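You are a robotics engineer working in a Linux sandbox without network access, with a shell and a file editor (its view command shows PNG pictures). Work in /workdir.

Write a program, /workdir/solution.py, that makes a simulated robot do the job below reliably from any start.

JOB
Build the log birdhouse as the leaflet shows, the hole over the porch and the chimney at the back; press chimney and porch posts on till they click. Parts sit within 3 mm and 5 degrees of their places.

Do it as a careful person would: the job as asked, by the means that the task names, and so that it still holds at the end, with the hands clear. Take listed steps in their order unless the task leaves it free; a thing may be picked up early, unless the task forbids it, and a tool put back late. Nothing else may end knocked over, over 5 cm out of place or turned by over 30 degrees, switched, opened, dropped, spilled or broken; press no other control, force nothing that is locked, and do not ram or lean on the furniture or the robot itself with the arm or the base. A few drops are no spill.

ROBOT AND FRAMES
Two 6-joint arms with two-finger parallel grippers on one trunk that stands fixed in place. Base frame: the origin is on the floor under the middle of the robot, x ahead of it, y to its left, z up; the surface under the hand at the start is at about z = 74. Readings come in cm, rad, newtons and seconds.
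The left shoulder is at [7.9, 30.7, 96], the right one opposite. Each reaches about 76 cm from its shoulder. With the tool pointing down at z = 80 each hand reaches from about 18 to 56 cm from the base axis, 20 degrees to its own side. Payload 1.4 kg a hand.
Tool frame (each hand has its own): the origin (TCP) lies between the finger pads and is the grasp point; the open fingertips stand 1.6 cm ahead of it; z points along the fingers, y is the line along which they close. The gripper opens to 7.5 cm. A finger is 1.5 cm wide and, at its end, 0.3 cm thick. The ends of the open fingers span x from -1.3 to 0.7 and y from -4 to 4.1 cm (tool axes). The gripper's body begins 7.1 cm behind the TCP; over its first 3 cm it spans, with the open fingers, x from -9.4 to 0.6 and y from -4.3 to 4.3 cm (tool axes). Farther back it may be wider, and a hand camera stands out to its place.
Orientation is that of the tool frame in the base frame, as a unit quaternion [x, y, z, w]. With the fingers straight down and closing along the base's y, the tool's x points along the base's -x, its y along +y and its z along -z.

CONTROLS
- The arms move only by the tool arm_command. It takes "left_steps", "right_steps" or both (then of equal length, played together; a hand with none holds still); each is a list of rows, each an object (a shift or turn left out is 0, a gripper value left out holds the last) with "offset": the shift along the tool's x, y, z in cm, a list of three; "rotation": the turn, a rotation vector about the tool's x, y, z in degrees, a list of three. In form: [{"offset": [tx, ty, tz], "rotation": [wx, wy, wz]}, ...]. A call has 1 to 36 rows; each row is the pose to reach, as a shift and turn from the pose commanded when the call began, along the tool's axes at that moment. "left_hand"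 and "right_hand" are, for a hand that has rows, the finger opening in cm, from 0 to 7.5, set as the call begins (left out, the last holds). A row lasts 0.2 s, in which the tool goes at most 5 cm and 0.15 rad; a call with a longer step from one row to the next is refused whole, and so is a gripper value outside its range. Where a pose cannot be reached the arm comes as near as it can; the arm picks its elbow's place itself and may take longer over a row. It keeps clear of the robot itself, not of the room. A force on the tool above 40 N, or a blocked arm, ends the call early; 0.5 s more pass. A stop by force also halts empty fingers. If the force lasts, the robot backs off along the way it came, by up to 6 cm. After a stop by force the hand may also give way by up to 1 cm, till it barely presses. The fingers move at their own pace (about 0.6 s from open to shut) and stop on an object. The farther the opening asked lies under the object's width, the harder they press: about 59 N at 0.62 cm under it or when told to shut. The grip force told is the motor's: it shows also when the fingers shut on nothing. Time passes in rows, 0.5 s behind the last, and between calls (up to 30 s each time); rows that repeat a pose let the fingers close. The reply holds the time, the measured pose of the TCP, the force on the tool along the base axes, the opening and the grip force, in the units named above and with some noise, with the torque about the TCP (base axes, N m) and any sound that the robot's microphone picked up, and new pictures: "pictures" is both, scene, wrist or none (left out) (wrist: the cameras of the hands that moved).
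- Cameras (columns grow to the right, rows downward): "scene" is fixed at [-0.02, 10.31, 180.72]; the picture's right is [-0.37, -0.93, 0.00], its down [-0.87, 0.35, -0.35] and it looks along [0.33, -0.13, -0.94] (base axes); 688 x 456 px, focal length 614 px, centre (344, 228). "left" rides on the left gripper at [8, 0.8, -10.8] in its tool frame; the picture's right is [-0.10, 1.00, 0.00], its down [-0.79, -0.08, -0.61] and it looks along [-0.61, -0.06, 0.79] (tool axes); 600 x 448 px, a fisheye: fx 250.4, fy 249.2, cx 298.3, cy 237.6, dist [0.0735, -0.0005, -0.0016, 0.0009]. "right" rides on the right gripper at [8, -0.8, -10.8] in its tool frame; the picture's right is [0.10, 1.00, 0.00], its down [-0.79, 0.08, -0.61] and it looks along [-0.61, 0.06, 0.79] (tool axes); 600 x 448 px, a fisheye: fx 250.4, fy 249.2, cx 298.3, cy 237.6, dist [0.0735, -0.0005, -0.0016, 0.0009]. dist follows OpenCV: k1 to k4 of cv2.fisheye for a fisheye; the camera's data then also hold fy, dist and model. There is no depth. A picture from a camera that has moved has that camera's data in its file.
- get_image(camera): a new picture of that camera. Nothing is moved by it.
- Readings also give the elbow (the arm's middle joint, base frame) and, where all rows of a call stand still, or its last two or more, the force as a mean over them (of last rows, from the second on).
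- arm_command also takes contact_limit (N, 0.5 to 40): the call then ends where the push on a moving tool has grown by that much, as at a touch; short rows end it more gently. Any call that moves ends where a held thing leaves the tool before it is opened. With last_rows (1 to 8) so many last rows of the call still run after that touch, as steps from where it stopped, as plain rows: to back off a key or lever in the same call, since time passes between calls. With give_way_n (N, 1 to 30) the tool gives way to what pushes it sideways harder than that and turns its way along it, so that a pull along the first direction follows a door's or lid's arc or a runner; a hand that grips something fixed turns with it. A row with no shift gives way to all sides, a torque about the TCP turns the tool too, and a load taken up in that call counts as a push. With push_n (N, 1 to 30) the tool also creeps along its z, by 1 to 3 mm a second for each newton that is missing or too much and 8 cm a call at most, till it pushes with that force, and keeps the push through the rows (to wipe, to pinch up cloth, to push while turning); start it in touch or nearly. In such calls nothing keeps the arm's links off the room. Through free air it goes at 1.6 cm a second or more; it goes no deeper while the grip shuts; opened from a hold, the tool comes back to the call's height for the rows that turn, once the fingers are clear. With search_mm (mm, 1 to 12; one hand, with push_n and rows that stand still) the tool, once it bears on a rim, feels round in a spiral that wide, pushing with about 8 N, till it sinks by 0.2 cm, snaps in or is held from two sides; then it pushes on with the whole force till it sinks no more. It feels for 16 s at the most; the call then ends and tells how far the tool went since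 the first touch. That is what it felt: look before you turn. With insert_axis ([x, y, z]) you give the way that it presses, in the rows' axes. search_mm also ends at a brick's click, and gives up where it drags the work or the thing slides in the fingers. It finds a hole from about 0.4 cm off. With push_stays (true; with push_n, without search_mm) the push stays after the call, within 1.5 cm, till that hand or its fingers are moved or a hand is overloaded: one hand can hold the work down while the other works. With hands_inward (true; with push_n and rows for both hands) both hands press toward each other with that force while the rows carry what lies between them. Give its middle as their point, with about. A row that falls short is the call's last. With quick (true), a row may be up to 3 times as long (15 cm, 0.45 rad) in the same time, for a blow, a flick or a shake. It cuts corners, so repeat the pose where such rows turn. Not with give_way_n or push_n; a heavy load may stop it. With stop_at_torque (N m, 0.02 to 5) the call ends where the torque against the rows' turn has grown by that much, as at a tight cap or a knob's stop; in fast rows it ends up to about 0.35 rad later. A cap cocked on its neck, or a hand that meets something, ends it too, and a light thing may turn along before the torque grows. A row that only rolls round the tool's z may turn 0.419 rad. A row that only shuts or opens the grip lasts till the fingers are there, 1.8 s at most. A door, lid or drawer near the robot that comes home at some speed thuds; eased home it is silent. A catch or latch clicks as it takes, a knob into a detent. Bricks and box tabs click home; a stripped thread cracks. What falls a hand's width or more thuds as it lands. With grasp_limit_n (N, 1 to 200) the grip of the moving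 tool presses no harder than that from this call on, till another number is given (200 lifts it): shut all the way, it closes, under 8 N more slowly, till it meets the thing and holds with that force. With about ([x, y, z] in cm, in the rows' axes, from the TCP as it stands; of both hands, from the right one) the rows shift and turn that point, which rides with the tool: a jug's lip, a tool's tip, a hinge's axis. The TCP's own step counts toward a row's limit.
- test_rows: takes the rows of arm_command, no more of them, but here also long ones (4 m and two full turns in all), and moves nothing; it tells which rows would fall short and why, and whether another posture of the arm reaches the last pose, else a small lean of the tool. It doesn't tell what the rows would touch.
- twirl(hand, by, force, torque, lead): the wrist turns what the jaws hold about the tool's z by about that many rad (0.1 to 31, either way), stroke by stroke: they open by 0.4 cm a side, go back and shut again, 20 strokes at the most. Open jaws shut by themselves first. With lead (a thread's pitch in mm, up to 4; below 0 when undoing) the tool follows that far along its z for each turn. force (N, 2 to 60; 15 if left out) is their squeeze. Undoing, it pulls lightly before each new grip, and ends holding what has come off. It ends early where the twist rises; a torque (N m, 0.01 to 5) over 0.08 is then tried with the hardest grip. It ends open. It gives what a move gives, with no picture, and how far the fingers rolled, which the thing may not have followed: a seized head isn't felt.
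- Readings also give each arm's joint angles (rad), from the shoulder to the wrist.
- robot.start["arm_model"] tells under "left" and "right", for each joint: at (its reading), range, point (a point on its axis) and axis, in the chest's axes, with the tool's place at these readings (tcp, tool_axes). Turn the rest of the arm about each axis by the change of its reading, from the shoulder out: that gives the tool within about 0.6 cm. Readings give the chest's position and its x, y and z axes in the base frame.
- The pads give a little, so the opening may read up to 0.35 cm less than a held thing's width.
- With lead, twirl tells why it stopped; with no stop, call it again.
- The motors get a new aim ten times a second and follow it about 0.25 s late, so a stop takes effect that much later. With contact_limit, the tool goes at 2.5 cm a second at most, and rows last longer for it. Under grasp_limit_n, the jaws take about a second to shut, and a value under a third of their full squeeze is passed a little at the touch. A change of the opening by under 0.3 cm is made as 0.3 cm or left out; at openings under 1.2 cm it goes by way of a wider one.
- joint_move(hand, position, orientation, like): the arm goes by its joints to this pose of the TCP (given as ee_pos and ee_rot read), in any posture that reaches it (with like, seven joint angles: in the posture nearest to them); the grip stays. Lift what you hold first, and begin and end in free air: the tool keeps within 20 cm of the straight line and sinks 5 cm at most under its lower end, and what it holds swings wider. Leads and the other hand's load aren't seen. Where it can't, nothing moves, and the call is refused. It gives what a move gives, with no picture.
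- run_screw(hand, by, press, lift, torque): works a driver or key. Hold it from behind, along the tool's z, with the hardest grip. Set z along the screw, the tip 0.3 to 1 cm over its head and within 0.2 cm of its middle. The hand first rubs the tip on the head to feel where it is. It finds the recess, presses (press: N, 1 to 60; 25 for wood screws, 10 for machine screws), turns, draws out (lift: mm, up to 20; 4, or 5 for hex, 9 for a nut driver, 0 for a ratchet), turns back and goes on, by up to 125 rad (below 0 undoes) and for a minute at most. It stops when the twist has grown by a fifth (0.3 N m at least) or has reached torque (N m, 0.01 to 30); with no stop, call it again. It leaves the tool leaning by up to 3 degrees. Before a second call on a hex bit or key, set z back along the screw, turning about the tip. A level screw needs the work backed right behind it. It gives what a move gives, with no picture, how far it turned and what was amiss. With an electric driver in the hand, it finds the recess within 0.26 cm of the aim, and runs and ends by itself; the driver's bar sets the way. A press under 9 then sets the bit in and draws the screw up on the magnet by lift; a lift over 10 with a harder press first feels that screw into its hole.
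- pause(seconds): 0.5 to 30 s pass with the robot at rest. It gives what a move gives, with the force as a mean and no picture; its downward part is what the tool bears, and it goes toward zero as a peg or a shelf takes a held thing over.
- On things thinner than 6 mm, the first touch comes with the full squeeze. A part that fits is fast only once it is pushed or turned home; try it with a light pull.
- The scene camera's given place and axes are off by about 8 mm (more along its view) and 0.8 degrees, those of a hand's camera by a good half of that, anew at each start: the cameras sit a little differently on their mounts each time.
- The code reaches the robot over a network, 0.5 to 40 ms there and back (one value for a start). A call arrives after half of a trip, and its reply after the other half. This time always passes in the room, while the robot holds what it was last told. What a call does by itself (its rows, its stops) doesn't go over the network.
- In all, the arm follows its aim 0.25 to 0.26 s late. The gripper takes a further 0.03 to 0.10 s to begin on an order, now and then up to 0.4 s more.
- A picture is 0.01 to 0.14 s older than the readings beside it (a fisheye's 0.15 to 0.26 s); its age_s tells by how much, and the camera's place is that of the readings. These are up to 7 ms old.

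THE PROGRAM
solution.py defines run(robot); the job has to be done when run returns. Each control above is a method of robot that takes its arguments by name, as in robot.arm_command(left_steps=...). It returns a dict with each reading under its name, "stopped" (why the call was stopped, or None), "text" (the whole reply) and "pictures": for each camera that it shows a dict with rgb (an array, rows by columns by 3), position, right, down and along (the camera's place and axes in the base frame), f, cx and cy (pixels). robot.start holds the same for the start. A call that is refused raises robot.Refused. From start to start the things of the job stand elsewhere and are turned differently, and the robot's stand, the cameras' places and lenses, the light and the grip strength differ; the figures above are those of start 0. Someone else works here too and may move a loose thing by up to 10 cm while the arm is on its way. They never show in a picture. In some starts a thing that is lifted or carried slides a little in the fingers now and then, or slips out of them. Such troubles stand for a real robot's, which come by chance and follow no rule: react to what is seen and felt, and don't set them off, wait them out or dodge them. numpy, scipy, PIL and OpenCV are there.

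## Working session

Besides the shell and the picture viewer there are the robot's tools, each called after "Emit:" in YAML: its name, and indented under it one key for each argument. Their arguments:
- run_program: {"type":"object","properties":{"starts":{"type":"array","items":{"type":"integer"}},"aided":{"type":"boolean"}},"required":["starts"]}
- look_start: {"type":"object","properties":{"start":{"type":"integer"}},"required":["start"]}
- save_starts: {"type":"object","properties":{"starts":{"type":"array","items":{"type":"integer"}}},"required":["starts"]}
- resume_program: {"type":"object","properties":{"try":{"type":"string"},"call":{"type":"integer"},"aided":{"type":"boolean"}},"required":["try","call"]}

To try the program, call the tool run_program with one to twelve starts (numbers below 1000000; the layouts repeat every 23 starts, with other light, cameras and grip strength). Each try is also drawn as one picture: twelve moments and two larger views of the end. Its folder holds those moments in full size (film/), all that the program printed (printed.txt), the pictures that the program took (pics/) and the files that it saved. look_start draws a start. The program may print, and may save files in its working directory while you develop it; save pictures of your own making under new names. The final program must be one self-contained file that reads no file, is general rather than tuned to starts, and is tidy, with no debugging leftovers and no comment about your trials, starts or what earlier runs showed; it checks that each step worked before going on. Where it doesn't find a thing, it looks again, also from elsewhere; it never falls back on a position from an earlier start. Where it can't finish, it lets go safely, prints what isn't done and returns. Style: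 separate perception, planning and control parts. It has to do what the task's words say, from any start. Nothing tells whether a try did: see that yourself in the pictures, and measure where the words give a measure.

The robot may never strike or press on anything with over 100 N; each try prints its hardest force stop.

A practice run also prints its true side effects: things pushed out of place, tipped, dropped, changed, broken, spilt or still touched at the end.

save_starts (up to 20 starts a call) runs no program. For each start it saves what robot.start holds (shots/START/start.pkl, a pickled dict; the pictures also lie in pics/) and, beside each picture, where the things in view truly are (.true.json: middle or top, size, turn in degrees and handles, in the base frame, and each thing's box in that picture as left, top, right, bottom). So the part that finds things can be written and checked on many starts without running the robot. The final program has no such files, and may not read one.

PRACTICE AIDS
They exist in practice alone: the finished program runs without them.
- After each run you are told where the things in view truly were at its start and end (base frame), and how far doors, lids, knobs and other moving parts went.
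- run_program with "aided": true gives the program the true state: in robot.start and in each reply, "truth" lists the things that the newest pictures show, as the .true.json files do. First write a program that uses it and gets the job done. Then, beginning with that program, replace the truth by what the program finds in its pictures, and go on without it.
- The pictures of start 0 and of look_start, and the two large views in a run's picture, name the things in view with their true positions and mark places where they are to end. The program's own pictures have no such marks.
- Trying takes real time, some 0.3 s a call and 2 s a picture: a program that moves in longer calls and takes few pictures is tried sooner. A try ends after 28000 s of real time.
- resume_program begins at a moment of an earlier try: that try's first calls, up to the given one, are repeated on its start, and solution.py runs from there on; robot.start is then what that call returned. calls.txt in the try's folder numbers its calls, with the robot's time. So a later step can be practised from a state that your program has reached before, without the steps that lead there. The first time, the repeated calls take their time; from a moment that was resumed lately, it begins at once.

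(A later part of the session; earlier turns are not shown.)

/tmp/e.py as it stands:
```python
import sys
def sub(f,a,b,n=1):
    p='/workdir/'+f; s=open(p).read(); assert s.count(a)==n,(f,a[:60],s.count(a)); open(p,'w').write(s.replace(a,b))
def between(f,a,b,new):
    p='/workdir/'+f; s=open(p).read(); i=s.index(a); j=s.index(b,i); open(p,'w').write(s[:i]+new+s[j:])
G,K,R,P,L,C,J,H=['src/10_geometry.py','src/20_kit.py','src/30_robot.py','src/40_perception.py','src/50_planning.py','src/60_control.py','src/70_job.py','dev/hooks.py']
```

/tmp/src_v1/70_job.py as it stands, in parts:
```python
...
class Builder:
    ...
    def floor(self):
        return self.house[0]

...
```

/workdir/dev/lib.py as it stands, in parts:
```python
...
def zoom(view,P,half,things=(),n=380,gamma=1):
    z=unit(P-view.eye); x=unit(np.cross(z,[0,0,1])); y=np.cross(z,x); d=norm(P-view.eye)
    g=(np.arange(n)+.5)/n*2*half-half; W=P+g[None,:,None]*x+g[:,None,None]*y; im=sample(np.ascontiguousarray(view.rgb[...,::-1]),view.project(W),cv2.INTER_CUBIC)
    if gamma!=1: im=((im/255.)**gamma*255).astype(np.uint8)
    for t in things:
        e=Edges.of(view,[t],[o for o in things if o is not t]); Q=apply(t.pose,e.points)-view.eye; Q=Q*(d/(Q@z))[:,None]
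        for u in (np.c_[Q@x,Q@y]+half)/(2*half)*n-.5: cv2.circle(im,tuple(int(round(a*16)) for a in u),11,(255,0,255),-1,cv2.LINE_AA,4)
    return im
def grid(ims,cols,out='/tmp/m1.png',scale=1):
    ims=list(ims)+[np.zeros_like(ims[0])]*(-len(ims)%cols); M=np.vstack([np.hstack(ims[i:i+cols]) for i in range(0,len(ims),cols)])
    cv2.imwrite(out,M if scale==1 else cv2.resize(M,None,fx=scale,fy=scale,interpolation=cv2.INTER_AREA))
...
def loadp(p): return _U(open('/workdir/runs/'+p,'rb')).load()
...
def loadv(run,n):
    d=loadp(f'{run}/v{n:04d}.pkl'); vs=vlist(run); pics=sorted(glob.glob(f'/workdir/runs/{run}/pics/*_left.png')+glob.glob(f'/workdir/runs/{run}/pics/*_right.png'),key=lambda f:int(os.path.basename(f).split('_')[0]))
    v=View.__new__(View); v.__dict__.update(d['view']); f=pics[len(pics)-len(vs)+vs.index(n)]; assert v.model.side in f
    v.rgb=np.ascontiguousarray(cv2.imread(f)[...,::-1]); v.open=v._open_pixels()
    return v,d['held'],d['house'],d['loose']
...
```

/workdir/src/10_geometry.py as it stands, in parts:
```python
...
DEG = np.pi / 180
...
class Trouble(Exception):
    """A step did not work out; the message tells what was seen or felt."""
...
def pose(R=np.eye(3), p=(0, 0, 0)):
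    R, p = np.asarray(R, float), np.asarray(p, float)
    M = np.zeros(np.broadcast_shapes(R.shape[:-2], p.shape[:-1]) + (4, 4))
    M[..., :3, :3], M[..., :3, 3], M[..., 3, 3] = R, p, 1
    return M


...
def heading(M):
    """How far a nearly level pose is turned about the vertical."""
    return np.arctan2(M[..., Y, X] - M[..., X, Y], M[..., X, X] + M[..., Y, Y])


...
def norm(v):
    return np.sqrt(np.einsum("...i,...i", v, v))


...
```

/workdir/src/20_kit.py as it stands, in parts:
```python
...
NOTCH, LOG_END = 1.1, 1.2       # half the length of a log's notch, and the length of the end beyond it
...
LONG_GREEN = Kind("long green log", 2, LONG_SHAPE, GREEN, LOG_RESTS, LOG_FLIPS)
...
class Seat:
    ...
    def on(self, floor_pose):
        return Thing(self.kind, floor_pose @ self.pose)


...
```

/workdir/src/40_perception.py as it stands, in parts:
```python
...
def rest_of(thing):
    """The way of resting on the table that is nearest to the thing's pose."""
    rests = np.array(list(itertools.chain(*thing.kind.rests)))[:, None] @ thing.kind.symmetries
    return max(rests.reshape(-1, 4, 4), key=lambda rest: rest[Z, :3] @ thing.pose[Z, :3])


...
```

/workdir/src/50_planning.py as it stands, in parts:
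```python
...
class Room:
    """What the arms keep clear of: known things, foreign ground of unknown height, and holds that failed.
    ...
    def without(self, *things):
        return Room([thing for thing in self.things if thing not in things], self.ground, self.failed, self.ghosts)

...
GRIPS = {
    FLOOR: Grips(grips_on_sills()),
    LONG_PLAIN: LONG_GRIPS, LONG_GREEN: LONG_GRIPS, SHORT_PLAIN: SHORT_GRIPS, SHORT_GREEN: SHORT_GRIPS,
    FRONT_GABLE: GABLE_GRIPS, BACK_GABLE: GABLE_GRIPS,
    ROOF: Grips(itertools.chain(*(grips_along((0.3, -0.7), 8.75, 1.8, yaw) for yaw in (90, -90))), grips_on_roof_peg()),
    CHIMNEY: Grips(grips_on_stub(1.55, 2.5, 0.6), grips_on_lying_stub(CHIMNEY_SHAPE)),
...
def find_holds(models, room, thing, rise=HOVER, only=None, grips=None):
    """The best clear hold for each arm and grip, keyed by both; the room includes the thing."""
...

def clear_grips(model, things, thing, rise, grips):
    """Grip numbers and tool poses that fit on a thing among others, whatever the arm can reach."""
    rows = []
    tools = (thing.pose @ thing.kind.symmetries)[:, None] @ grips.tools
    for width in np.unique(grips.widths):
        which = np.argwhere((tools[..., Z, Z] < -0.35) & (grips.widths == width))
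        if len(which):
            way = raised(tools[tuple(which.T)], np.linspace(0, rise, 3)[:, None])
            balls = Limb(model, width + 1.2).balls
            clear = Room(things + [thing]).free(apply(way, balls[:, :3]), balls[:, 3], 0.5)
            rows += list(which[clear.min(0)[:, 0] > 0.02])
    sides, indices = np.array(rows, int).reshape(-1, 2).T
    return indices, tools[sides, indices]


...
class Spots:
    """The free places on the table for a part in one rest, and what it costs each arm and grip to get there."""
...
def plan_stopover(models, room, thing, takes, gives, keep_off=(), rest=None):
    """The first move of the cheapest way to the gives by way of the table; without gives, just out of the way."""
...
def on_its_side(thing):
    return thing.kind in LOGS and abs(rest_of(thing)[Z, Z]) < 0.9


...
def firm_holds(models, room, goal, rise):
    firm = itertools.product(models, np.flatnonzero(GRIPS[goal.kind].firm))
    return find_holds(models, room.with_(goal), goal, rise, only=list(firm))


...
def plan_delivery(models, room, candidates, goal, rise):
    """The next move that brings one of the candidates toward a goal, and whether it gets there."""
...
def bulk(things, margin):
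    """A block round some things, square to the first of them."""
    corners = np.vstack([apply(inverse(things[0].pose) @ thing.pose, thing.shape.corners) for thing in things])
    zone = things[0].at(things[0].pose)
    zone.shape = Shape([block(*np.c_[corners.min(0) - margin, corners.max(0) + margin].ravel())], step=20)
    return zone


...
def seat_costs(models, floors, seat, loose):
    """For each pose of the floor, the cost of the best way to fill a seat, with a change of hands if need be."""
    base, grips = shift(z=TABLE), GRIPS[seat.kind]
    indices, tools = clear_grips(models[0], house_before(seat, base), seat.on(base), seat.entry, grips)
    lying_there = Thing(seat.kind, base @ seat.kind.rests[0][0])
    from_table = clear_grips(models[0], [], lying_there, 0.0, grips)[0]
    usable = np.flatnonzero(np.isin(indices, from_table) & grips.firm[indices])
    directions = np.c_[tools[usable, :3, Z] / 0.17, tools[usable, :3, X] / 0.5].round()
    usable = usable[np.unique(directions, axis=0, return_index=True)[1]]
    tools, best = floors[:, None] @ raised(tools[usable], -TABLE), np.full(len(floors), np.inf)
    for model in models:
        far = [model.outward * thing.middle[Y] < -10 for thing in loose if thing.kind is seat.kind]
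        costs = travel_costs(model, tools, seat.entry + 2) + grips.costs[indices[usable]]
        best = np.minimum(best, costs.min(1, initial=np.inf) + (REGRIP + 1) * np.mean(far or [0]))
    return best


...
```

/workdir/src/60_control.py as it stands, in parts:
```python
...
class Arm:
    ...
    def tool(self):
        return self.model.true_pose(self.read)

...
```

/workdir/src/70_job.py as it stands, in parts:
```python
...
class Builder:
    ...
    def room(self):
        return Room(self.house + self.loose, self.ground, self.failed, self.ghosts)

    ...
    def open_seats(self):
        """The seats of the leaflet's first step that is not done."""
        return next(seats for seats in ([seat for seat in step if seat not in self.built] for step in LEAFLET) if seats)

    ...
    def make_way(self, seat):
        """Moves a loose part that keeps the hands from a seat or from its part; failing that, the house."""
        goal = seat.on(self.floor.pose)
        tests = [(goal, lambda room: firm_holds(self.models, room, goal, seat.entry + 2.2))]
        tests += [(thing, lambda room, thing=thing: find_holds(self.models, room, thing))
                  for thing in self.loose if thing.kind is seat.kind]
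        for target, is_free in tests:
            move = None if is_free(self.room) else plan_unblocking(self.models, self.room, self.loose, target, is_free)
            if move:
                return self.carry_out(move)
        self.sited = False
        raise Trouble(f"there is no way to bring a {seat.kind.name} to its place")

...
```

Emit:
run_program:
  starts: [58,59,60,61,62,63]

```text
start 58: the program ran to its end; ended at 1112 s after 736 calls; force stops 0; side effects: none; picture: runs/037_start58/film.png
truly, at the start (base frame, cm): birdhouse floor middle [48.2, -4.0, 79.4], turned -85.0 degrees; long plain log middle [32.7, 10.6, 75.0], turned 3.0 degrees; long plain log middle [53.2, 9.4, 75.0], turned -5.0 degrees; short plain log middle [31.1, -5.1, 75.0], turned 56.0 degrees; short plain log middle [32.8, -17.9, 75.0], turned 9.0 degrees; long plain log middle [32.6, 15.4, 75.0], turned -2.0 degrees; long plain log middle [50.9, 15.4, 75.0], turned 5.0 degrees; short green log middle [31.2, -24.3, 75.0], turned -6.0 degrees; short green log middle [42.3, -42.3, 75.0], turned 179.0 degrees; long green log middle [33.5, 20.3, 75.0], turned 0.0 degrees; long green log middle [52.4, 26.2, 75.0], turned 2.0 degrees; short plain log middle [32.9, -30.7, 75.0], turned 13.0 degrees; short plain log middle [32.1, -36.0, 75.0], turned 0.0 degrees; long plain log middle [34.5, 25.5, 75.0], turned 0.0 degrees; long plain log middle [54.2, 20.1, 75.0], turned -3.0 degrees; gable with a hole middle [34.2, 30.1, 77.7], turned -7.0 degrees
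truly, at the end (base frame, cm): birdhouse floor middle [44.9, -4.3, 79.4], turned -75.0 degrees; long plain log middle [51.3, -2.6, 78.6], turned -75.0 degrees; short plain log middle [45.8, 1.6, 81.6], turned 15.0 degrees; short plain log middle [48.6, -9.0, 77.6], turned 16.0 degrees; long plain log middle [43.2, -4.8, 78.6], turned -74.0 degrees; long plain log middle [43.1, -4.8, 76.6], turned -74.0 degrees; short green log middle [48.7, -8.9, 79.6], turned 15.0 degrees; short green log middle [45.8, 1.7, 79.6], turned -165.0 degrees; long green log middle [51.3, -2.6, 80.6], turned -74.0 degrees; long green log middle [43.2, -4.7, 80.6], turned -75.0 degrees; short plain log middle [45.8, 1.7, 77.6], turned 15.0 degrees; short plain log middle [48.7, -9.0, 81.6], turned 15.0 degrees; long plain log middle [43.2, -4.8, 82.6], turned -75.0 degrees; long plain log middle [51.2, -2.5, 76.6], turned -75.0 degrees; gable with a hole middle [43.1, -4.7, 87.2], turned -75.0 degrees; birdhouse roof middle [47.3, -3.6, 88.7], turned -75.0 degrees
The birdhouse is built.
todo 0 calls 736 cpu 127

start 59: the program ran to its end; ended at 1120 s after 745 calls; force stops 0; side effects: none; picture: runs/037_start59/film.png
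truly, at the start (base frame, cm): birdhouse floor middle [56.0, -12.5, 79.4], turned 99.0 degrees; long plain log middle [36.2, -9.2, 75.0], turned -39.0 degrees; long plain log middle [53.6, 0.5, 75.0], turned 0.0 degrees; short plain log middle [36.2, -24.1, 75.0], turned 153.0 degrees; short plain log middle [35.5, -31.6, 75.0], turned -8.0 degrees; long plain log middle [38.4, 5.8, 75.0], turned 2.0 degrees; long plain log middle [56.2, 5.9, 75.0], turned 7.0 degrees; short green log middle [40.0, -37.5, 75.0], turned -3.0 degrees; short green log middle [35.8, -52.8, 75.0], turned 7.0 degrees; long green log middle [39.1, 10.8, 75.0], turned -5.0 degrees; long green log middle [63.4, 16.8, 75.0], turned -7.0 degrees; short plain log middle [37.1, -42.1, 75.0], turned 0.0 degrees; short plain log middle [36.4, -45.8, 75.0], turned -2.0 degrees; long plain log middle [40.4, 15.3, 75.0], turned -2.0 degrees; long plain log middle [59.3, 10.7, 75.0], turned -1.0 degrees; gable with a hole middle [40.9, 25.6, 77.7], turned -28.0 degrees
truly, at the end (base frame, cm): birdhouse floor middle [41.8, -10.5, 79.4], turned 133.0 degrees; long plain log middle [43.2, -9.3, 82.6], turned -47.0 degrees; long plain log middle [43.1, -9.3, 78.6], turned -48.0 degrees; short plain log middle [43.7, -16.2, 81.6], turned -137.0 degrees; short plain log middle [36.3, -8.1, 81.6], turned 43.0 degrees; long plain log middle [43.0, -9.3, 76.6], turned -48.0 degrees; long plain log middle [36.9, -15.0, 82.6], turned -47.0 degrees; short green log middle [36.3, -8.0, 79.6], turned 43.0 degrees; short green log middle [43.7, -16.2, 79.6], turned 43.0 degrees; long green log middle [36.9, -15.0, 80.6], turned -48.0 degrees; long green log middle [43.0, -9.3, 80.6], turned -47.0 degrees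; short plain log middle [36.3, -8.1, 77.6], turned 42.0 degrees; short plain log middle [43.7, -16.1, 77.6], turned 43.0 degrees; long plain log middle [36.9, -15.0, 76.6], turned -47.0 degrees; long plain log middle [36.9, -14.9, 78.6], turned -47.0 degrees; gable with a hole middle [43.0, -9.3, 87.2], turned -47.0 degrees
The birdhouse is built.
todo 0 calls 745 cpu 147

start 60: the program ran to its end; ended at 2238 s after 1349 calls; force stops 0; side effects: none; picture: runs/037_start60/film.png
truly, at the start (base frame, cm): birdhouse floor middle [48.3, -1.2, 79.4], turned -90.0 degrees; long plain log middle [35.2, 10.6, 75.0], turned 3.0 degrees; long plain log middle [52.5, 10.5, 75.0], turned 0.0 degrees; short plain log middle [32.5, -1.6, 75.0], turned 122.0 degrees; short plain log middle [36.2, -15.1, 75.0], turned 5.0 degrees; long plain log middle [35.1, 15.3, 75.0], turned 4.0 degrees; long plain log middle [58.3, 15.2, 75.0], turned 6.0 degrees; short green log middle [35.8, -25.5, 75.0], turned 180.0 degrees; short green log middle [33.5, -41.6, 75.0], turned 175.0 degrees; long green log middle [31.7, 19.9, 75.0], turned 2.0 degrees; long green log middle [57.8, 24.7, 75.0], turned -5.0 degrees; short plain log middle [31.3, -30.1, 75.0], turned -6.0 degrees; short plain log middle [35.1, -34.8, 75.0], turned 3.0 degrees; long plain log middle [32.0, 26.5, 75.0], turned -15.0 degrees; long plain log middle [53.7, 19.9, 75.0], turned -2.0 degrees; gable with a hole middle [40.6, 36.3, 77.7], turned -13.0 degrees
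truly, at the end (base frame, cm): birdhouse floor middle [43.3, -2.8, 79.4], turned -80.0 degrees; long plain log middle [41.5, -3.2, 78.6], turned -81.0 degrees; long plain log middle [41.5, -3.1, 76.6], turned -81.0 degrees; short plain log middle [44.7, 3.0, 77.6], turned -171.0 degrees; short plain log middle [44.8, 3.0, 81.6], turned 9.0 degrees; long plain log middle [49.8, -1.8, 82.6], turned -80.0 degrees; long plain log middle [49.8, -1.8, 78.6], turned -81.0 degrees; short green log middle [46.5, -7.9, 79.6], turned -171.0 degrees; short green log middle [44.8, 3.0, 79.6], turned -171.0 degrees; long green log middle [41.5, -3.2, 80.6], turned -80.0 degrees; long green log middle [49.8, -1.8, 80.6], turned -81.0 degrees; short plain log middle [46.6, -7.9, 81.6], turned 9.0 degrees; short plain log middle [46.6, -7.8, 77.6], turned 10.0 degrees; long plain log middle [41.6, -3.2, 82.6], turned -80.0 degrees; long plain log middle [49.8, -1.8, 76.6], turned -81.0 degrees; gable with a hole middle [41.5, -3.2, 87.2], turned -81.0 degrees
Setback: a porch post is not found.
Setback: a porch post is not found.
Setback: the porch post does not go on.
Setback: the house does not look as expected.
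Setback: the house does not look as expected.
Setback: the porch post has slid too far in the hand.
The birdhouse is built.
todo 0 calls 1349 cpu 476

start 61: the program ran to its end; ended at 596 s after 367 calls; force stops 0; side effects: none; picture: runs/037_start61/film.png
truly, at the start (base frame, cm): birdhouse floor middle [55.0, 2.8, 79.4], turned -90.0 degrees; long plain log middle [45.2, 15.7, 75.0], turned 6.0 degrees; long plain log middle [62.4, 14.8, 75.0], turned 3.0 degrees; short plain log middle [48.7, -11.2, 75.0], turned -6.0 degrees; short plain log middle [45.2, -17.6, 75.0], turned 2.0 degrees; long plain log middle [44.8, 21.3, 75.0], turned 2.0 degrees; long plain log middle [62.5, 20.5, 75.0], turned 0.0 degrees; short green log middle [40.8, -22.0, 75.0], turned 1.0 degrees; short green log middle [40.6, -38.1, 75.0], turned -14.0 degrees; long green log middle [44.5, 26.2, 75.0], turned 1.0 degrees; long green log middle [62.5, 30.5, 75.0], turned 0.0 degrees; short plain log middle [46.4, -26.8, 75.0], turned -1.0 degrees; short plain log middle [46.0, -31.6, 75.0], turned 173.0 degrees; long plain log middle [44.5, 30.5, 75.0], turned 0.0 degrees; long plain log middle [62.5, 25.5, 75.0], turned 0.0 degrees; gable with a hole middle [44.5, 34.9, 77.7], turned 4.0 degrees
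truly, at the end (base frame, cm): birdhouse floor middle [47.2, 1.1, 79.4], turned -78.0 degrees; long plain log middle [45.5, 0.7, 76.6], turned -78.0 degrees; long plain log middle [62.4, 14.8, 75.0], turned 3.0 degrees; short plain log middle [48.5, 7.0, 77.6], turned 12.0 degrees; short plain log middle [45.2, -17.6, 75.0], turned 2.0 degrees; long plain log middle [53.6, 2.4, 76.6], turned -78.0 degrees; long plain log middle [45.4, 0.7, 78.6], turned -79.0 degrees; short green log middle [48.4, 6.9, 79.6], turned 12.0 degrees; short green log middle [50.7, -3.8, 79.6], turned 12.0 degrees; long green log middle [53.7, 2.4, 80.6], turned -78.0 degrees; long green log middle [62.3, 32.3, 75.0], turned -4.0 degrees; short plain log middle [50.6, -3.8, 77.6], turned 12.0 degrees; short plain log middle [46.0, -31.6, 75.0], turned 173.0 degrees; long plain log middle [44.5, 30.5, 75.0], turned 0.0 degrees; long plain log middle [53.6, 2.5, 78.6], turned -78.0 degrees; gable with a hole middle [44.5, 34.9, 77.7], turned 4.0 degrees
Setback: the left arm stopped: stopped in row 6 (left hand): the held thing left the tool; the commanded pose is now the measured one.
Setback: there is no way to bring a long green log to its place.
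Setback: there is no way to bring a long green log to its place.
Setback: there is no way to bring a long green log to its place.
Setback: there is no way to bring a long green log to its place.
Setback: there is no way to bring a long green log to its place.
Setback: there is no way to bring a long green log to its place.
Setback: there is no way to bring a long green log to its place.
Setback: there is no way to bring a long green log to its place.
Setback: there is no way to bring a long green log to its place.
Setback: there is no way to bring a long green log to its place.
The work gets no further.
Not in place: 1 x long green log.
Not in place: 2 x short plain log.
Not in place: 2 x long plain log.
Not in place: 1 x plain gable.
Not in place: 1 x gable with a hole.
Not in place: 1 x roof.
Not in place: 1 x chimney.
Not in place: 2 x porch post.
todo 11 calls 367 cpu 138

start 62: the program ran to its end; ended at 1438 s after 924 calls; force stops 0; side effects: none; picture: runs/037_start62/film.png
truly, at the start (base frame, cm): birdhouse floor middle [60.0, -14.0, 79.4], turned -76.0 degrees; long plain log middle [44.1, 0.5, 75.0], turned -1.0 degrees; long plain log middle [61.8, 0.9, 75.0], turned -1.0 degrees; short plain log middle [40.5, -20.6, 75.0], turned 111.0 degrees; short plain log middle [46.1, -31.6, 75.0], turned -6.0 degrees; long plain log middle [42.1, 4.9, 75.0], turned 2.0 degrees; long plain log middle [62.4, 5.3, 75.0], turned -1.0 degrees; short green log middle [44.0, -38.3, 75.0], turned 9.0 degrees; short green log middle [48.8, -52.9, 75.0], turned -1.0 degrees; long green log middle [43.2, 11.2, 75.0], turned -6.0 degrees; long green log middle [72.2, 17.0, 75.0], turned -14.0 degrees; short plain log middle [39.8, -43.1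, 75.0], turned 2.0 degrees; short plain log middle [45.8, -48.0, 75.0], turned 5.0 degrees; long plain log middle [44.6, 16.2, 75.0], turned 4.0 degrees; long plain log middle [62.6, 10.3, 75.0], turned 3.0 degrees; gable with a hole middle [49.6, 22.2, 77.7], turned -1.0 degrees
truly, at the end (base frame, cm): birdhouse floor middle [44.8, -12.3, 79.4], turned -76.0 degrees; long plain log middle [51.2, -10.8, 76.6], turned 104.0 degrees; long plain log middle [51.2, -10.8, 82.6], turned -77.0 degrees; short plain log middle [45.8, -6.5, 81.6], turned -166.0 degrees; short plain log middle [48.4, -17.1, 77.6], turned 14.0 degrees; long plain log middle [43.0, -12.8, 76.6], turned 104.0 degrees; long plain log middle [51.2, -10.8, 78.6], turned -76.0 degrees; short green log middle [48.5, -17.0, 79.6], turned 15.0 degrees; short green log middle [45.9, -6.4, 79.6], turned 14.0 degrees; long green log middle [51.2, -10.7, 80.6], turned -77.0 degrees; long green log middle [43.1, -12.8, 80.6], turned -76.0 degrees; short plain log middle [48.5, -17.1, 81.6], turned 14.0 degrees; short plain log middle [45.8, -6.4, 77.6], turned 14.0 degrees; long plain log middle [43.0, -12.8, 78.6], turned -76.0 degrees; long plain log middle [43.1, -12.8, 82.6], turned -77.0 degrees; gable with a hole middle [43.0, -12.8, 87.2], turned -76.0 degrees
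Setback: a long plain log is not where it was.
Setback: the house does not look as expected.
Setback: the porch post has slid too far in the hand.
Setback: the house does not look as expected.
The birdhouse is built.
todo 0 calls 924 cpu 179

start 63: the program ran to its end; ended at 1121 s after 737 calls; force stops 0; side effects: none; picture: runs/037_start63/film.png
truly, at the start (base frame, cm): birdhouse floor middle [48.5, -6.3, 79.4], turned -87.0 degrees; long plain log middle [34.4, 10.2, 75.0], turned -1.0 degrees; long plain log middle [56.2, 7.9, 75.0], turned 19.0 degrees; short plain log middle [29.7, -11.4, 75.0], turned 128.0 degrees; short plain log middle [30.8, -21.4, 75.0], turned 13.0 degrees; long plain log middle [32.1, 15.3, 75.0], turned -7.0 degrees; long plain log middle [52.2, 14.4, 75.0], turned -3.0 degrees; short green log middle [32.2, -27.8, 75.0], turned -2.0 degrees; short green log middle [33.3, -42.4, 75.0], turned 20.0 degrees; long green log middle [32.3, 20.8, 75.0], turned -7.0 degrees; long green log middle [52.9, 24.9, 75.0], turned 5.0 degrees; short plain log middle [33.0, -31.5, 75.0], turned 0.0 degrees; short plain log middle [31.5, -35.7, 75.0], turned 3.0 degrees; long plain log middle [33.4, 26.2, 75.0], turned -2.0 degrees; long plain log middle [52.5, 20.5, 75.0], turned 0.0 degrees; gable with a hole middle [35.9, 30.7, 77.7], turned -3.0 degrees
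truly, at the end (base frame, cm): birdhouse floor middle [44.1, -3.0, 79.4], turned -65.0 degrees; long plain log middle [50.0, -0.2, 78.6], turned -65.0 degrees; short plain log middle [43.9, 2.9, 81.6], turned -155.0 degrees; short plain log middle [43.9, 3.0, 77.6], turned 25.0 degrees; long plain log middle [42.5, -3.9, 78.6], turned -65.0 degrees; long plain log middle [42.4, -3.7, 76.6], turned -65.0 degrees; short green log middle [48.6, -7.0, 79.6], turned 25.0 degrees; short green log middle [43.9, 3.0, 79.6], turned 25.0 degrees; long green log middle [42.4, -3.8, 80.6], turned -65.0 degrees; long green log middle [50.0, -0.3, 80.6], turned -65.0 degrees; short plain log middle [48.5, -7.0, 77.6], turned 25.0 degrees; short plain log middle [48.6, -7.0, 81.6], turned 25.0 degrees; long plain log middle [42.5, -3.8, 82.6], turned -65.0 degrees; long plain log middle [50.0, -0.2, 76.6], turned -65.0 degrees; gable with a hole middle [42.4, -3.8, 87.2], turned -65.0 degrees; birdhouse roof middle [46.2, -2.0, 88.7], turned -66.0 degrees
Setback: the porch post did not stay where it was put.
The birdhouse is built.
todo 0 calls 737 cpu 117
```

```bash
cd /workdir; grep -n TROUBLE runs/037_start61/log.txt | head -4 | cut -c1-200; W=170 ./show 037_start61 340 367 "part porch|part chim|misfit|sway|SEAT" | head -50; ls runs/037_start61/*.pkl | tail -22 | tr '\n' ' '
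```

```text
401:[337 514s] TROUBLE Trouble the left arm stopped: stopped in row 6 (left hand): the held thing left the tool; the commanded pose is now the measured one
411:[345 524s] TROUBLE Trouble there is no way to bring a long green log to its place
416:[347 532s] TROUBLE Trouble there is no way to bring a long green log to its place
421:[349 539s] TROUBLE Trouble there is no way to bring a long green log to its place
[345] find 2 views {'long green log': 1} found 1 doubt []
[345] TROUBLE Trouble there is no way to bring a long green log to its place
[347] site [46.33 0.15] -80 -> (array([46.33, 0.15]), -80, [])
[347] TROUBLE Trouble there is no way to bring a long green log to its place
[349] site [46.33 0.15] -80 -> (array([46.33, 0.15]), -80, [])
[349] TROUBLE Trouble there is no way to bring a long green log to its place
[351] site [46.33 0.15] -80 -> (array([46.33, 0.15]), -80, [])
[351] TROUBLE Trouble there is no way to bring a long green log to its place
[353] site [46.33 0.15] -80 -> (array([46.33, 0.15]), -80, [])
[353] TROUBLE Trouble there is no way to bring a long green log to its place
[355] site [46.33 0.15] -80 -> (array([46.33, 0.15]), -80, [])
[355] TROUBLE Trouble there is no way to bring a long green log to its place
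[357] site [46.33 0.15] -80 -> (array([46.33, 0.15]), -80, [])
[357] TROUBLE Trouble there is no way to bring a long green log to its place
[359] site [46.33 0.15] -80 -> (array([46.33, 0.15]), -80, [])
[359] TROUBLE Trouble there is no way to bring a long green log to its place
[361] site [46.33 0.15] -80 -> (array([46.33, 0.15]), -80, [])
[361] TROUBLE Trouble there is no way to bring a long green log to its place
[363] site [46.33 0.15] -80 -> (array([46.33, 0.15]), -80, [])
[363] TROUBLE Trouble there is no way to bring a long green log to its place
[367] END todo 11
runs/037_start61/v0229.pkl runs/037_start61/v0233.pkl runs/037_start61/v0238.pkl runs/037_start61/v0243.pkl runs/037_start61/v0251.pkl runs/037_start61/v0254.pkl runs/037_start61/v0259.pkl runs/037_start61/v0264.pkl runs/037_start61/v0267.pkl runs/037_start61/v0275.pkl runs/037_start61/v0278.pkl runs/037_start61/v0286.pkl runs/037_start61/v0291.pkl runs/037_start61/v0296.pkl runs/037_start61/v0304.pkl runs/037_start61/v0307.pkl runs/037_start61/v0314.pkl runs/037_start61/v0319.pkl runs/037_start61/v0328.pkl runs/037_start61/v0331.pkl runs/037_start61/v0342.pkl runs/037_start61/v0345.pkl 
```

View /workdir/runs/037_start61/film.png

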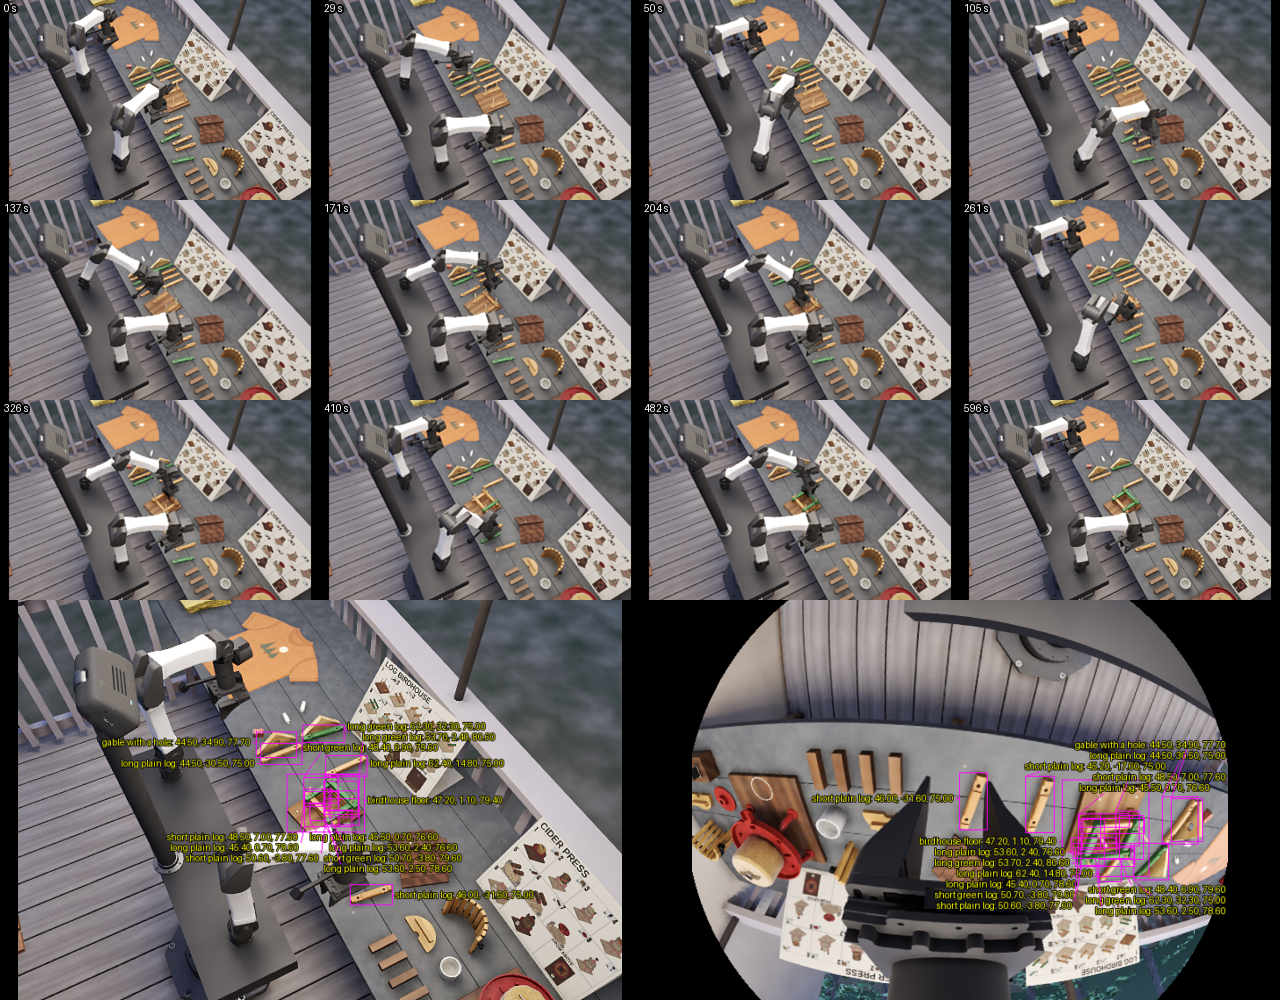

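```bash
cd /workdir; ls runs/037_start61/ck* | tail -3; cat > /tmp/t.py <<'EOF'
from lib import *
b,_=loadp('037_start61/ck0347.pkl')
for t in b.loose: print(t.kind.name,t.middle,round(heading(t.pose)/DEG),t.pose[:3,Z],t.propped)
log=[t for t in b.loose if t.kind is LONG_GREEN][0]
print('holds',len(find_holds(b.models,b.room,log)))
for t in b.loose:
    if t is not log and norm(t.middle-log.middle)<25:
        H=find_holds(b.models,b.room,t)
        print(t.kind.name,'without:',len(find_holds(b.models,b.room.without(t),log)),'own holds',len(H),'own alone',len(find_holds(b.models,Room([t],b.ground),t)), plan_stopover(b.models,b.room,t,H,{},[bulk([log],7),t]))
print([(h.model.side,h.tool[:3,3]) for h in b.failed])
H=find_holds(b.models,b.room,log)
for k,h in H.items(): print(k[0].side,k[1],h.width,h.opening,round(h.cost,1),h.tool[:3,3],h.tool[:3,Z])
v,h,house,loose=loadv('037_start61',345); v2,*_=loadv('037_start61',342)
grid([zoom(v,log.middle,16,b.loose,420,.7),zoom(v2,log.middle,16,b.loose,420,.7)],2)
EOF
./py /tmp/t.py
```

```text
runs/037_start61/ck0359.pkl
runs/037_start61/ck0361.pkl
runs/037_start61/ck0363.pkl
roof [ 64.69 -28.88  79.5 ] 71 [0. 0. 1.] False
gable with a hole [44.44 34.23 77.67] 3 [0. 0. 1.] False
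plain gable [62.59 33.66 77.67] 178 [0. 0. 1.] False
long plain log [61.98 13.58 75.  ] 2 [0. 0. 1.] False
short plain log [ 44.07 -18.52  75.  ] 0 [0. 0. 1.] False
porch post [53.88 44.72 74.8 ] 85 [0.09 1.   0.  ] False
porch post [62.32 47.08 74.8 ] 56 [0.57 0.82 0.  ] False
chimney [41.02 42.36 75.18] 160 [-0.94  0.34  0.04] False
short plain log [ 44.64 -32.59  75.  ] 172 [0. 0. 1.] False
long plain log [44.37 29.77 75.  ] -1 [0. 0. 1.] False
long green log [62.31 31.09 75.  ] 174 [0. 0. 1.] False
holds 3
gable with a hole without: 3 own holds 15 own alone 15 <lib.Move object at 0x7fa920fb6030>
plain gable without: 15 own holds 5 own alone 7 <lib.Move object at 0x7fa935d49b00>
long plain log without: 4 own holds 29 own alone 32 <lib.Move object at 0x7fa920fae430>
porch post without: 3 own holds 22 own alone 33 <lib.Move object at 0x7fa920facec0>
porch post without: 3 own holds 9 own alone 14 <lib.Move object at 0x7fa920fae2e0>
chimney without: 3 own holds 29 own alone 32 <lib.Move object at 0x7fa920facec0>
long plain log without: 3 own holds 20 own alone 79 <lib.Move object at 0x7fa920faf770>
[('left', array([59.67, 29.47, 76.  ]))]
left 84 1.2 2.9 2.4 [55.2  32.45 77.18] [-0.06 -0.57 -0.82]
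left 91 1.2 2.9 1.2 [55.08 31.14 77.18] [ 0.06  0.57 -0.82]
left 92 1.2 2.9 1.3 [55.05 30.93 77.08] [ 0.07  0.7  -0.71]
```

```bash
cd /workdir; cat > /tmp/t.py <<'EOF'
from lib import *
b,_=loadp('037_start61/ck0347.pkl')
log=[t for t in b.loose if t.kind is LONG_GREEN][0]
H=find_holds(b.models,b.room,log); seat=b.open_seats()[0]; goal=seat.on(b.floor.pose)
gives=firm_holds(b.models,b.room,goal,seat.entry+2.2); print(len(gives),len(b.open_seats()))
print(log.pose, rest_of(log), on_its_side(log))
sp=Spots(b.models,b.room,log,rest_of(log),[goal],GRIPS[log.kind]); print(len(sp.things),[(k in sp.costs) for k in H],sorted({k[1] for k in sp.costs}))
print(plan_stopover(b.models,b.room,log,H,gives,[goal]))
print([ (i,round(w,1)) for i,w in enumerate(GRIPS[log.kind].widths) if w==LOG_END])
for k,h in H.items(): print(h.thing.pose[:3,Z])
EOF
./py /tmp/t.py
```

```text
129 1
[[-1.   -0.1   0.   62.31]
 [ 0.1  -1.    0.   31.09]
 [ 0.    0.    1.   75.  ]
 [ 0.    0.    0.    1.  ]] [[1. 0. 0. 0.]
 [0. 1. 0. 0.]
 [0. 0. 1. 1.]
 [0. 0. 0. 1.]] False
480 [False, False, False] [np.int64(0), np.int64(1), np.int64(2), np.int64(3), np.int64(4), np.int64(5), np.int64(6), np.int64(7), np.int64(8), np.int64(9), np.int64(10), np.int64(11), np.int64(12), np.int64(13), np.int64(14), np.int64(16), np.int64(17), np.int64(18), np.int64(19), np.int64(20), np.int64(21), np.int64(22), np.int64(23), np.int64(24), np.int64(25), np.int64(26), np.int64(27), np.int64(28), np.int64(29), np.int64(30), np.int64(32), np.int64(33), np.int64(34), np.int64(35), np.int64(36), np.int64(37), np.int64(38), np.int64(39), np.int64(40), np.int64(41), np.int64(42), np.int64(43), np.int64(44), np.int64(45), np.int64(46), np.int64(48), np.int64(49), np.int64(50), np.int64(51), np.int64(52), np.int64(53), np.int64(54),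 np.int64(55), np.int64(56), np.int64(57), np.int64(58), np.int64(59), np.int64(60), np.int64(61), np.int64(62), np.int64(64), np.int64(65), np.int64(66), np.int64(67), np.int64(68), np.int64(69), np.int64(70), np.int64(71), np.int64(72), np.int64(73), np.int64(74), np.int64(75), np.int64(76), np.int64(77), np.int64(78), np.int64(86), np.int64(93)]
None
[(80, np.float64(1.2)), (81, np.float64(1.2)), (82, np.float64(1.2)), (83, np.float64(1.2)), (84, np.float64(1.2)), (85, np.float64(1.2)), (86, np.float64(1.2)), (87, np.float64(1.2)), (88, np.float64(1.2)), (89, np.float64(1.2)), (90, np.float64(1.2)), (91, np.float64(1.2)), (92, np.float64(1.2)), (93, np.float64(1.2))]
[0. 0. 1.]
[0. 0. 1.]
[0. 0. 1.]
```

View /tmp/m1.png

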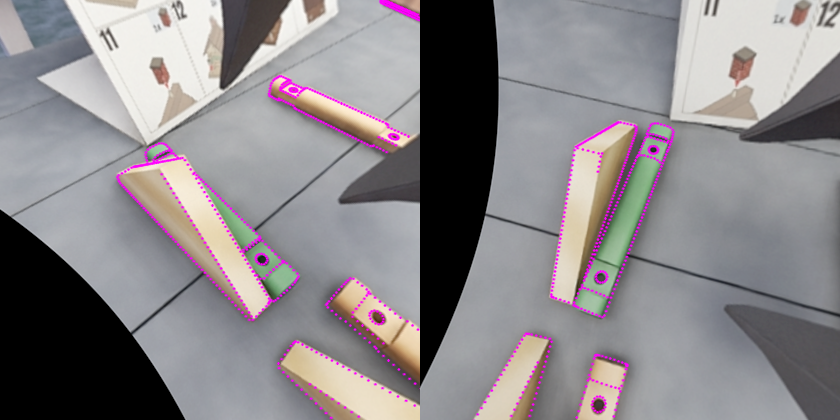

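```bash
cd /workdir; cat > /tmp/p.py <<'EOF'
from e import *
sub(L,'''def clear_grips(model, things, thing, rise, grips):''','''def clear_grips(model, things, thing, rise, grips, margin=0.0):''')
sub(L,'''clear.min(0)[:, 0] > 0.02])''','''clear.min(0)[:, 0] > margin])''')
sub(L,'''seat.on(base), seat.entry, grips)''','''seat.on(base), seat.entry, grips, 0.02)''')
sub(L,'''lying_there, 0.0, grips)[0]''','''lying_there, 0.0, grips, 0.02)[0]''')
sub(J,'''        goal = seat.on(self.floor.pose)
        tests = [(goal, lambda room: firm_holds(self.models, room, goal, seat.entry + 2.2))]
        tests += [(thing, lambda room, thing=thing: find_holds(self.models, room, thing))
''','''        goal, rise = seat.on(self.floor.pose), seat.entry + 2.2
        tests = [(goal, lambda room: firm_holds(self.models, room, goal, rise))]
        tests += [(thing, lambda room, thing=thing: plan_delivery(self.models, room, [thing], goal, rise)[0])
''')
sub(J,'''        self.sited = False
        raise Trouble(f"there is no way''','''        self.sited, self.survey_due = False, True
        raise Trouble(f"there is no way''')
EOF
cd /tmp && python3 p.py; cd /workdir; cat > /tmp/t.py <<'EOF'
from lib import *
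b,_=loadp('037_start61/ck0347.pkl')
log=[t for t in b.loose if t.kind is LONG_GREEN][0]
seat=b.open_seats()[0]; goal=seat.on(b.floor.pose)
m,f=plan_delivery(b.models,b.room,[log],goal,seat.entry+2.2); print(m.cost,m.take.tool[:3,3],m.give.thing.middle,m.give.opening,f)
EOF
./py /tmp/t.py; grep -E "TROUBLE|STEP 1[6-9]" runs/037_start60/log.txt | cut -c1-150;  grep -E "TROUBLE|STEP 1[7-9]" runs/037_start62/log.txt | cut -c1-150; grep -E "TROUBLE" runs/037_start63/log.txt | cut -c1-150
```

```text
8.666780047290473 [55.08 31.14 77.18] [54. 22. 75.] 2.9 False
[656 1081s] STEP 16
[682 1119s] STEP 17
[739 1196s] STEP 18
[833 1366s] TROUBLE Trouble a porch post is not found
[835 1377s] STEP 18
[947 1591s] TROUBLE Trouble a porch post is not found
[949 1600s] STEP 18
[1041 1745s] STEP 18
[1162 1924s] TROUBLE Trouble the porch post does not go on
[1164 1929s] STEP 18
[1173 1942s] STEP 18
[1184 1960s] TROUBLE HouseMoved the house does not look as expected
[1186 1963s] STEP 18
[1194 1981s] STEP 18
[1226 2025s] STEP 19
[1244 2069s] STEP 19
[1257 2096s] TROUBLE HouseMoved the house does not look as expected
[1259 2100s] STEP 19
[1267 2113s] STEP 19
[1311 2178s] TROUBLE Trouble the porch post has slid too far in the hand
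[1313 2185s] STEP 19
[1322 2197s] STEP 19
[469 737s] TROUBLE Lost a long plain log is not where it was
[634 960s] STEP 17
[655 992s] STEP 17
[685 1040s] STEP 18
[703 1067s] STEP 18
[715 1090s] TROUBLE HouseMoved the house does not look as expected
[717 1094s] STEP 18
[725 1110s] STEP 18
[771 1174s] STEP 19
[787 1201s] STEP 19
[853 1308s] TROUBLE Trouble the porch post has slid too far in the hand
[855 1312s] STEP 19
[864 1328s] STEP 19
[880 1356s] STEP 19
[893 1382s] TROUBLE HouseMoved the house does not look as expected
[895 1386s] STEP 19
[903 1402s] STEP 19
[697 1054s] TROUBLE Lost the porch post did not stay where it was put
```

```bash
cd /workdir; W=140 ./show 037_start62 700 900 "part porch|part chim|sway|glide|settle" | cut -c1-140
```

```text
[703] pick porch post left [44. 19.8] up 0.0 pitch -35 w1.6/3.3 c0.5
[711] insert 18 left [ 37.6 -18.7] up 1.0 pitch 55 w1.6/3.3 c0.3
[714] probe 0.2
[715] held sup 0.52/59 [-0.16 0.04 -0.04 -0.18 0.08 0.14]
[715] house sup 0.35/749 [ 0.07 0.17 -0.01 -0.13 -0.04 -0.13]
[715] TROUBLE HouseMoved the house does not look as expected
[717] look_at [ 44.04 -12.07 77. ] (30,)
[726] held sup 0.76/54 [ 0.08 -0.01 -0.05 0.06 -0.28 -0.06]
[726] insert 18 left [ 37.8 -18.7] up 1.0 pitch 55 w1.6/3.3 c0.2
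[730] probe 0.2
[731] held sup 0.63/54 [-0.1 0.02 0.06 -0.07 0.29 0.07]
[731] house sup 0.37/749 [-0.15 0.15 -0.01 -0.06 -0.09 0.14]
[734] held sup 0.51/53 [-0.01 0.01 0.02 0. 0.1 -0.03]
[734] house sup 0.41/716 [-0.2 -0.18 0.01 -0.04 -0.06 -0.57]
[737] held sup 0.56/54 [-0.04 0.02 0.02 -0.03 0.09 -0.02]
[737] house sup 0.40/705 [ 0.04 0.06 -0. -0.08 0.01 -0.27]
[743] held sup 0.58/52 [ 0.02 -0.02 -0.04 0.06 -0.05 -0.03]
[743] house sup 0.41/693 [ 0.15 0.16 -0.27 0.12 0.06 0.23]
[743] misfit [0.31 1.28]
[744] probe 0.5
[745] held sup 0.62/54 [-0.02 -0.02 0.03 0.11 0.19 -0.13]
[745] house sup 0.43/728 [-0.04 -0.13 0.06 -0.16 0.03 0.16]
[748] held sup 0.61/51 [ 0.05 -0. -0.03 0.02 0.11 -0.02]
[748] house sup 0.42/715 [-0.1 -0.06 -0.07 -0.07 -0.02 -0.16]
[751] held sup 0.61/55 [-0.03 0. 0.01 -0.02 0.11 0.02]
[751] house sup 0.43/689 [ 0.12 0.13 -0.24 0.09 0.03 -0.17]
[751] misfit [0.37 1.28]
[752] probe 0.2
[753] held sup 0.63/53 [-0.02 0.04 0.05 -0.06 0.18 -0.04]
[753] house sup 0.42/733 [-0.04 -0.11 0.2 -0.13 -0.03 0.53]
[756] held sup 0.63/52 [-0.01 -0.01 -0.05 0.04 0.13 -0.03]
[756] house sup 0.40/715 [ 0.05 0.11 -0. -0.1 -0.04 -0.13]
[759] held sup 0.58/51 [ 0.03 0.01 0.03 0.05 0.04 -0.11]
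[759] house sup 0.38/721 [-0.02 -0.02 -0.01 -0.09 0. -0.02]
[762] held sup 0.61/53 [-0.04 0. 0.06 -0. 0.1 0.01]
[762] house sup 0.48/624 [-0. -0.02 -0.06 0.04 -0.1 -0.1 ]
[762] misfit [0.06 0.18]
[763] press 12 [ 36.61 -18.26 78.53]
[765] pressed False [ 36.64 -18.25 78.53]
[766] held sup 0.60/54 [-0.03 -0. 0.03 -0.06 0.14 0.11]
[766] house sup 0.48/625 [ 0.1 0.09 -0.08 0.11 0.02 0.15]
[766] misfit [0.18 0.17]
[766] press 18 [ 36.64 -18.25 78.53]
[768] cmd left 20 {} w 1.46 F [-1.1, 2.5, 3.9] heard: snap
[768] pressed True [ 36.6 -18.24 78.41]
[771] house sup 0.42/845 [-0.13 -0.18 0.05 -0.11 -0.03 -0.42]
[771] SEAT 18 sup 0.72/103 [] [ 0.02 -0. 0.11 -0.22 0.05 0.01]
[771] misfit [0.03 0.06]
[771] pick porch post left [67.2 24.8] up 0.0 pitch 49 w1.6/3.3 c0.2
[779] set_down left [40. 4.] up 0.0 pitch 49 w1.6/3.3 c0.2
[787] pick porch post right [39.9 3.9] up 0.0 pitch -35 w1.6/3.3 c0.8
[797] insert 19 right [35.4 -8.8] up 1.0 pitch 55 w1.6/3.3 c0.4
[800] probe 0.2
[801] held sup 0.64/56 [ 0.18 0.02 -0.17 -0.06 0.27 0.02]
[801] house sup 0.65/803 [ 0.09 -0.32 -0.01 -0.28 0.05 0.2 ]
[804] held sup 0.70/55 [ 0.03 0.01 -0.09 -0.06 0.08 0.07]
[804] house sup 0.69/723 [ 0.03 -0. -0.01 -0.2 0.09 0.06]
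[809] held sup 0.62/54 [ 0. -0. -0.22 0. 0.42 -0.04]
[809] house sup 0.68/625 [ 0.04 0.04 -0.05 -0.05 0.15 0.06]
[809] misfit [0.24 0.3 ]
[810] press 12 [35.01 -9.27 78.79]
[812] pressed False [35.16 -9.19 78.76]
[813] held sup 0.62/50 [ 0.04 -0.01 -0.15 -0.02 0.38 -0.02]
[813] house sup 0.70/629 [ 0.15 0.02 -0.05 -0.03 0.19 -0.4 ]
[813] misfit [0.3 0.31]
[813] press 18 [35.16 -9.19 78.76]
[815] pressed False [35.11 -9.13 78.74]
[816] held sup 0.63/50 [ 0.02 -0.02 -0.09 -0.01 0.25 -0.04]
[816] house sup 0.70/627 [-0.02 0.06 -0.05 -0.07 0.23 0.03]
[816] misfit [0.41 0.32]
[816] press 24 [35.11 -9.13 78.74]
[818] pressed False [35.16 -9.18 78.73]
[819] held sup 0.61/50 [ 0.03 0. -0.04 -0.02 0.1 0.03]
[819] house sup 0.68/635 [ 0.04 -0.06 -0.06 -0.06 0.21 -0.05]
[819] misfit [0.44 0.32]
[819] press 30 [35.16 -9.18 78.73]
[820] TEST right hand would fall short: row 2 (row 2: the arm would meet the robot's body; short by 2.3 cm and 0.087 rad; no clear posture r
[822] pressed False [35.15 -9.15 78.8 ]
[823] held sup 0.62/51 [ 0.01 0.01 -0.01 -0.03 0.04 0.07]
[823] house sup 0.69/628 [-0.02 0.05 -0.02 -0.05 0.2 -0.07]
[823] misfit [0.46 0.35]
[823] press 35 [35.15 -9.15 78.8 ]
[824] TEST right hand would fall short: row 2 (row 2: the arm would meet the robot's body; short by 3.9 cm and 0.157 rad; no clear posture r
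[825] TEST right hand would fall short: row 2 (row 2: the arm would meet the robot's body; short by 1.4 cm and 0.052 rad; no clear posture r
[827] pressed False [35.18 -9.07 78.78]
[828] probe 0.5
[829] held sup 0.62/51 [-0. -0.01 0.03 -0.02 -0.04 0.02]
[829] house sup 0.66/755 [-0.53 -0.24 0.04 -0.24 0.02 2.06]
[832] held sup 0.69/50 [ 0.03 -0.03 0. 0. 0.04 -0.1 ]
[832] house sup 0.69/717 [ 0.06 -0.18 -0. -0.2 0.06 -0.14]
[835] held sup 0.58/53 [-0.04 0.03 -0.05 -0.05 0.08 0.18]
[835] house sup 0.72/629 [ 0.16 0.09 -0.05 -0.06 0.19 -0.43]
[835] misfit [0.49 0.32]
[836] press 12 [35.12 -9.51 78.7 ]
[838] pressed False [35.1 -9.48 78.73]
[839] held sup 0.62/49 [-0.05 -0.02 -0.02 0.04 0.24 -0.14]
[839] house sup 0.73/629 [ 0.33 0.12 -0.01 -0.07 0.19 -0.73]
[839] misfit [0.54 0.35]
[839] press 18 [35.1 -9.48 78.73]
[841] pressed False [35.14 -9.5 78.71]
[842] held sup 0.60/50 [-0. 0.01 -0.03 -0.01 0.19 0.05]
[842] house sup 0.72/633 [ 0.04 -0.01 -0.02 -0.06 0.16 -0.07]
[842] misfit [0.57 0.36]
[842] press 24 [35.14 -9.5 78.71]
[844] pressed False [35.14 -9.43 78.75]
[845] held sup 0.60/50 [ 0.03 0.01 -0.01 0.01 0.22 0.02]
[845] house sup 0.72/629 [-0.04 0.06 -0. -0.11 0.14 -0.07]
[845] misfit [0.56 0.37]
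[845] press 30 [35.14 -9.43 78.75]
[847] pressed False [35.15 -9.48 78.78]
[848] held sup 0.61/49 [-0.02 -0.01 -0.01 0.04 0.26 -0.1 ]
[848] house sup 0.73/632 [ 0.04 -0.04 0.06 0.14 0.13 -0.07]
[848] misfit [0.6 0.34]
[848] press 35 [35.15 -9.48 78.78]
[849] TEST right hand would fall short: row 2 (row 2: the arm would meet the robot's body; short by 0.8 cm and 0.035 rad; no clear posture r
[851] pressed False [35.09 -9.42 78.71]
[852] probe 0.2
[853] held sup 0.71/53 [-0.11 0. 0.43 0.13 9.46 -0.22]
[853] house sup 0.67/753 [-0.23 0.01 0.07 -0.19 0.05 0.95]
[853] TROUBLE Trouble the porch post has slid too far in the hand
[856] held sup 0.75/53 [-0.03 0.01 0.02 -0.01 0.2 0.03]
[856] set_down right [ 39.8 -34. ] up 0.2 pitch -11 w1.6/3.3 c0.2
[864] pick porch post right [ 40.1 -34. ] up 0.0 pitch 20 w1.6/3.3 c0.2
[872] set_down right [42. 12.] up 0.0 pitch 20 w1.6/3.3 c0.6
[880] pick porch post left [42.2 12.2] up 0.0 pitch -35 w1.6/3.3 c0.5
[890] insert 19 left [35.5 -9.4] up 1.0 pitch 55 w1.6/3.3 c0.2
[892] probe 0.2
[893] held sup 0.73/57 [-0.15 0.04 -0.07 -0.22 -0.01 0.15]
[893] house sup 0.50/1086 [-0.09 0.14 -0.09 0.21 -0.06 0.1 ]
[893] TROUBLE HouseMoved the house does not look as expected
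[895] look_at [ 44.26 -12.46 77. ] (30,)
```

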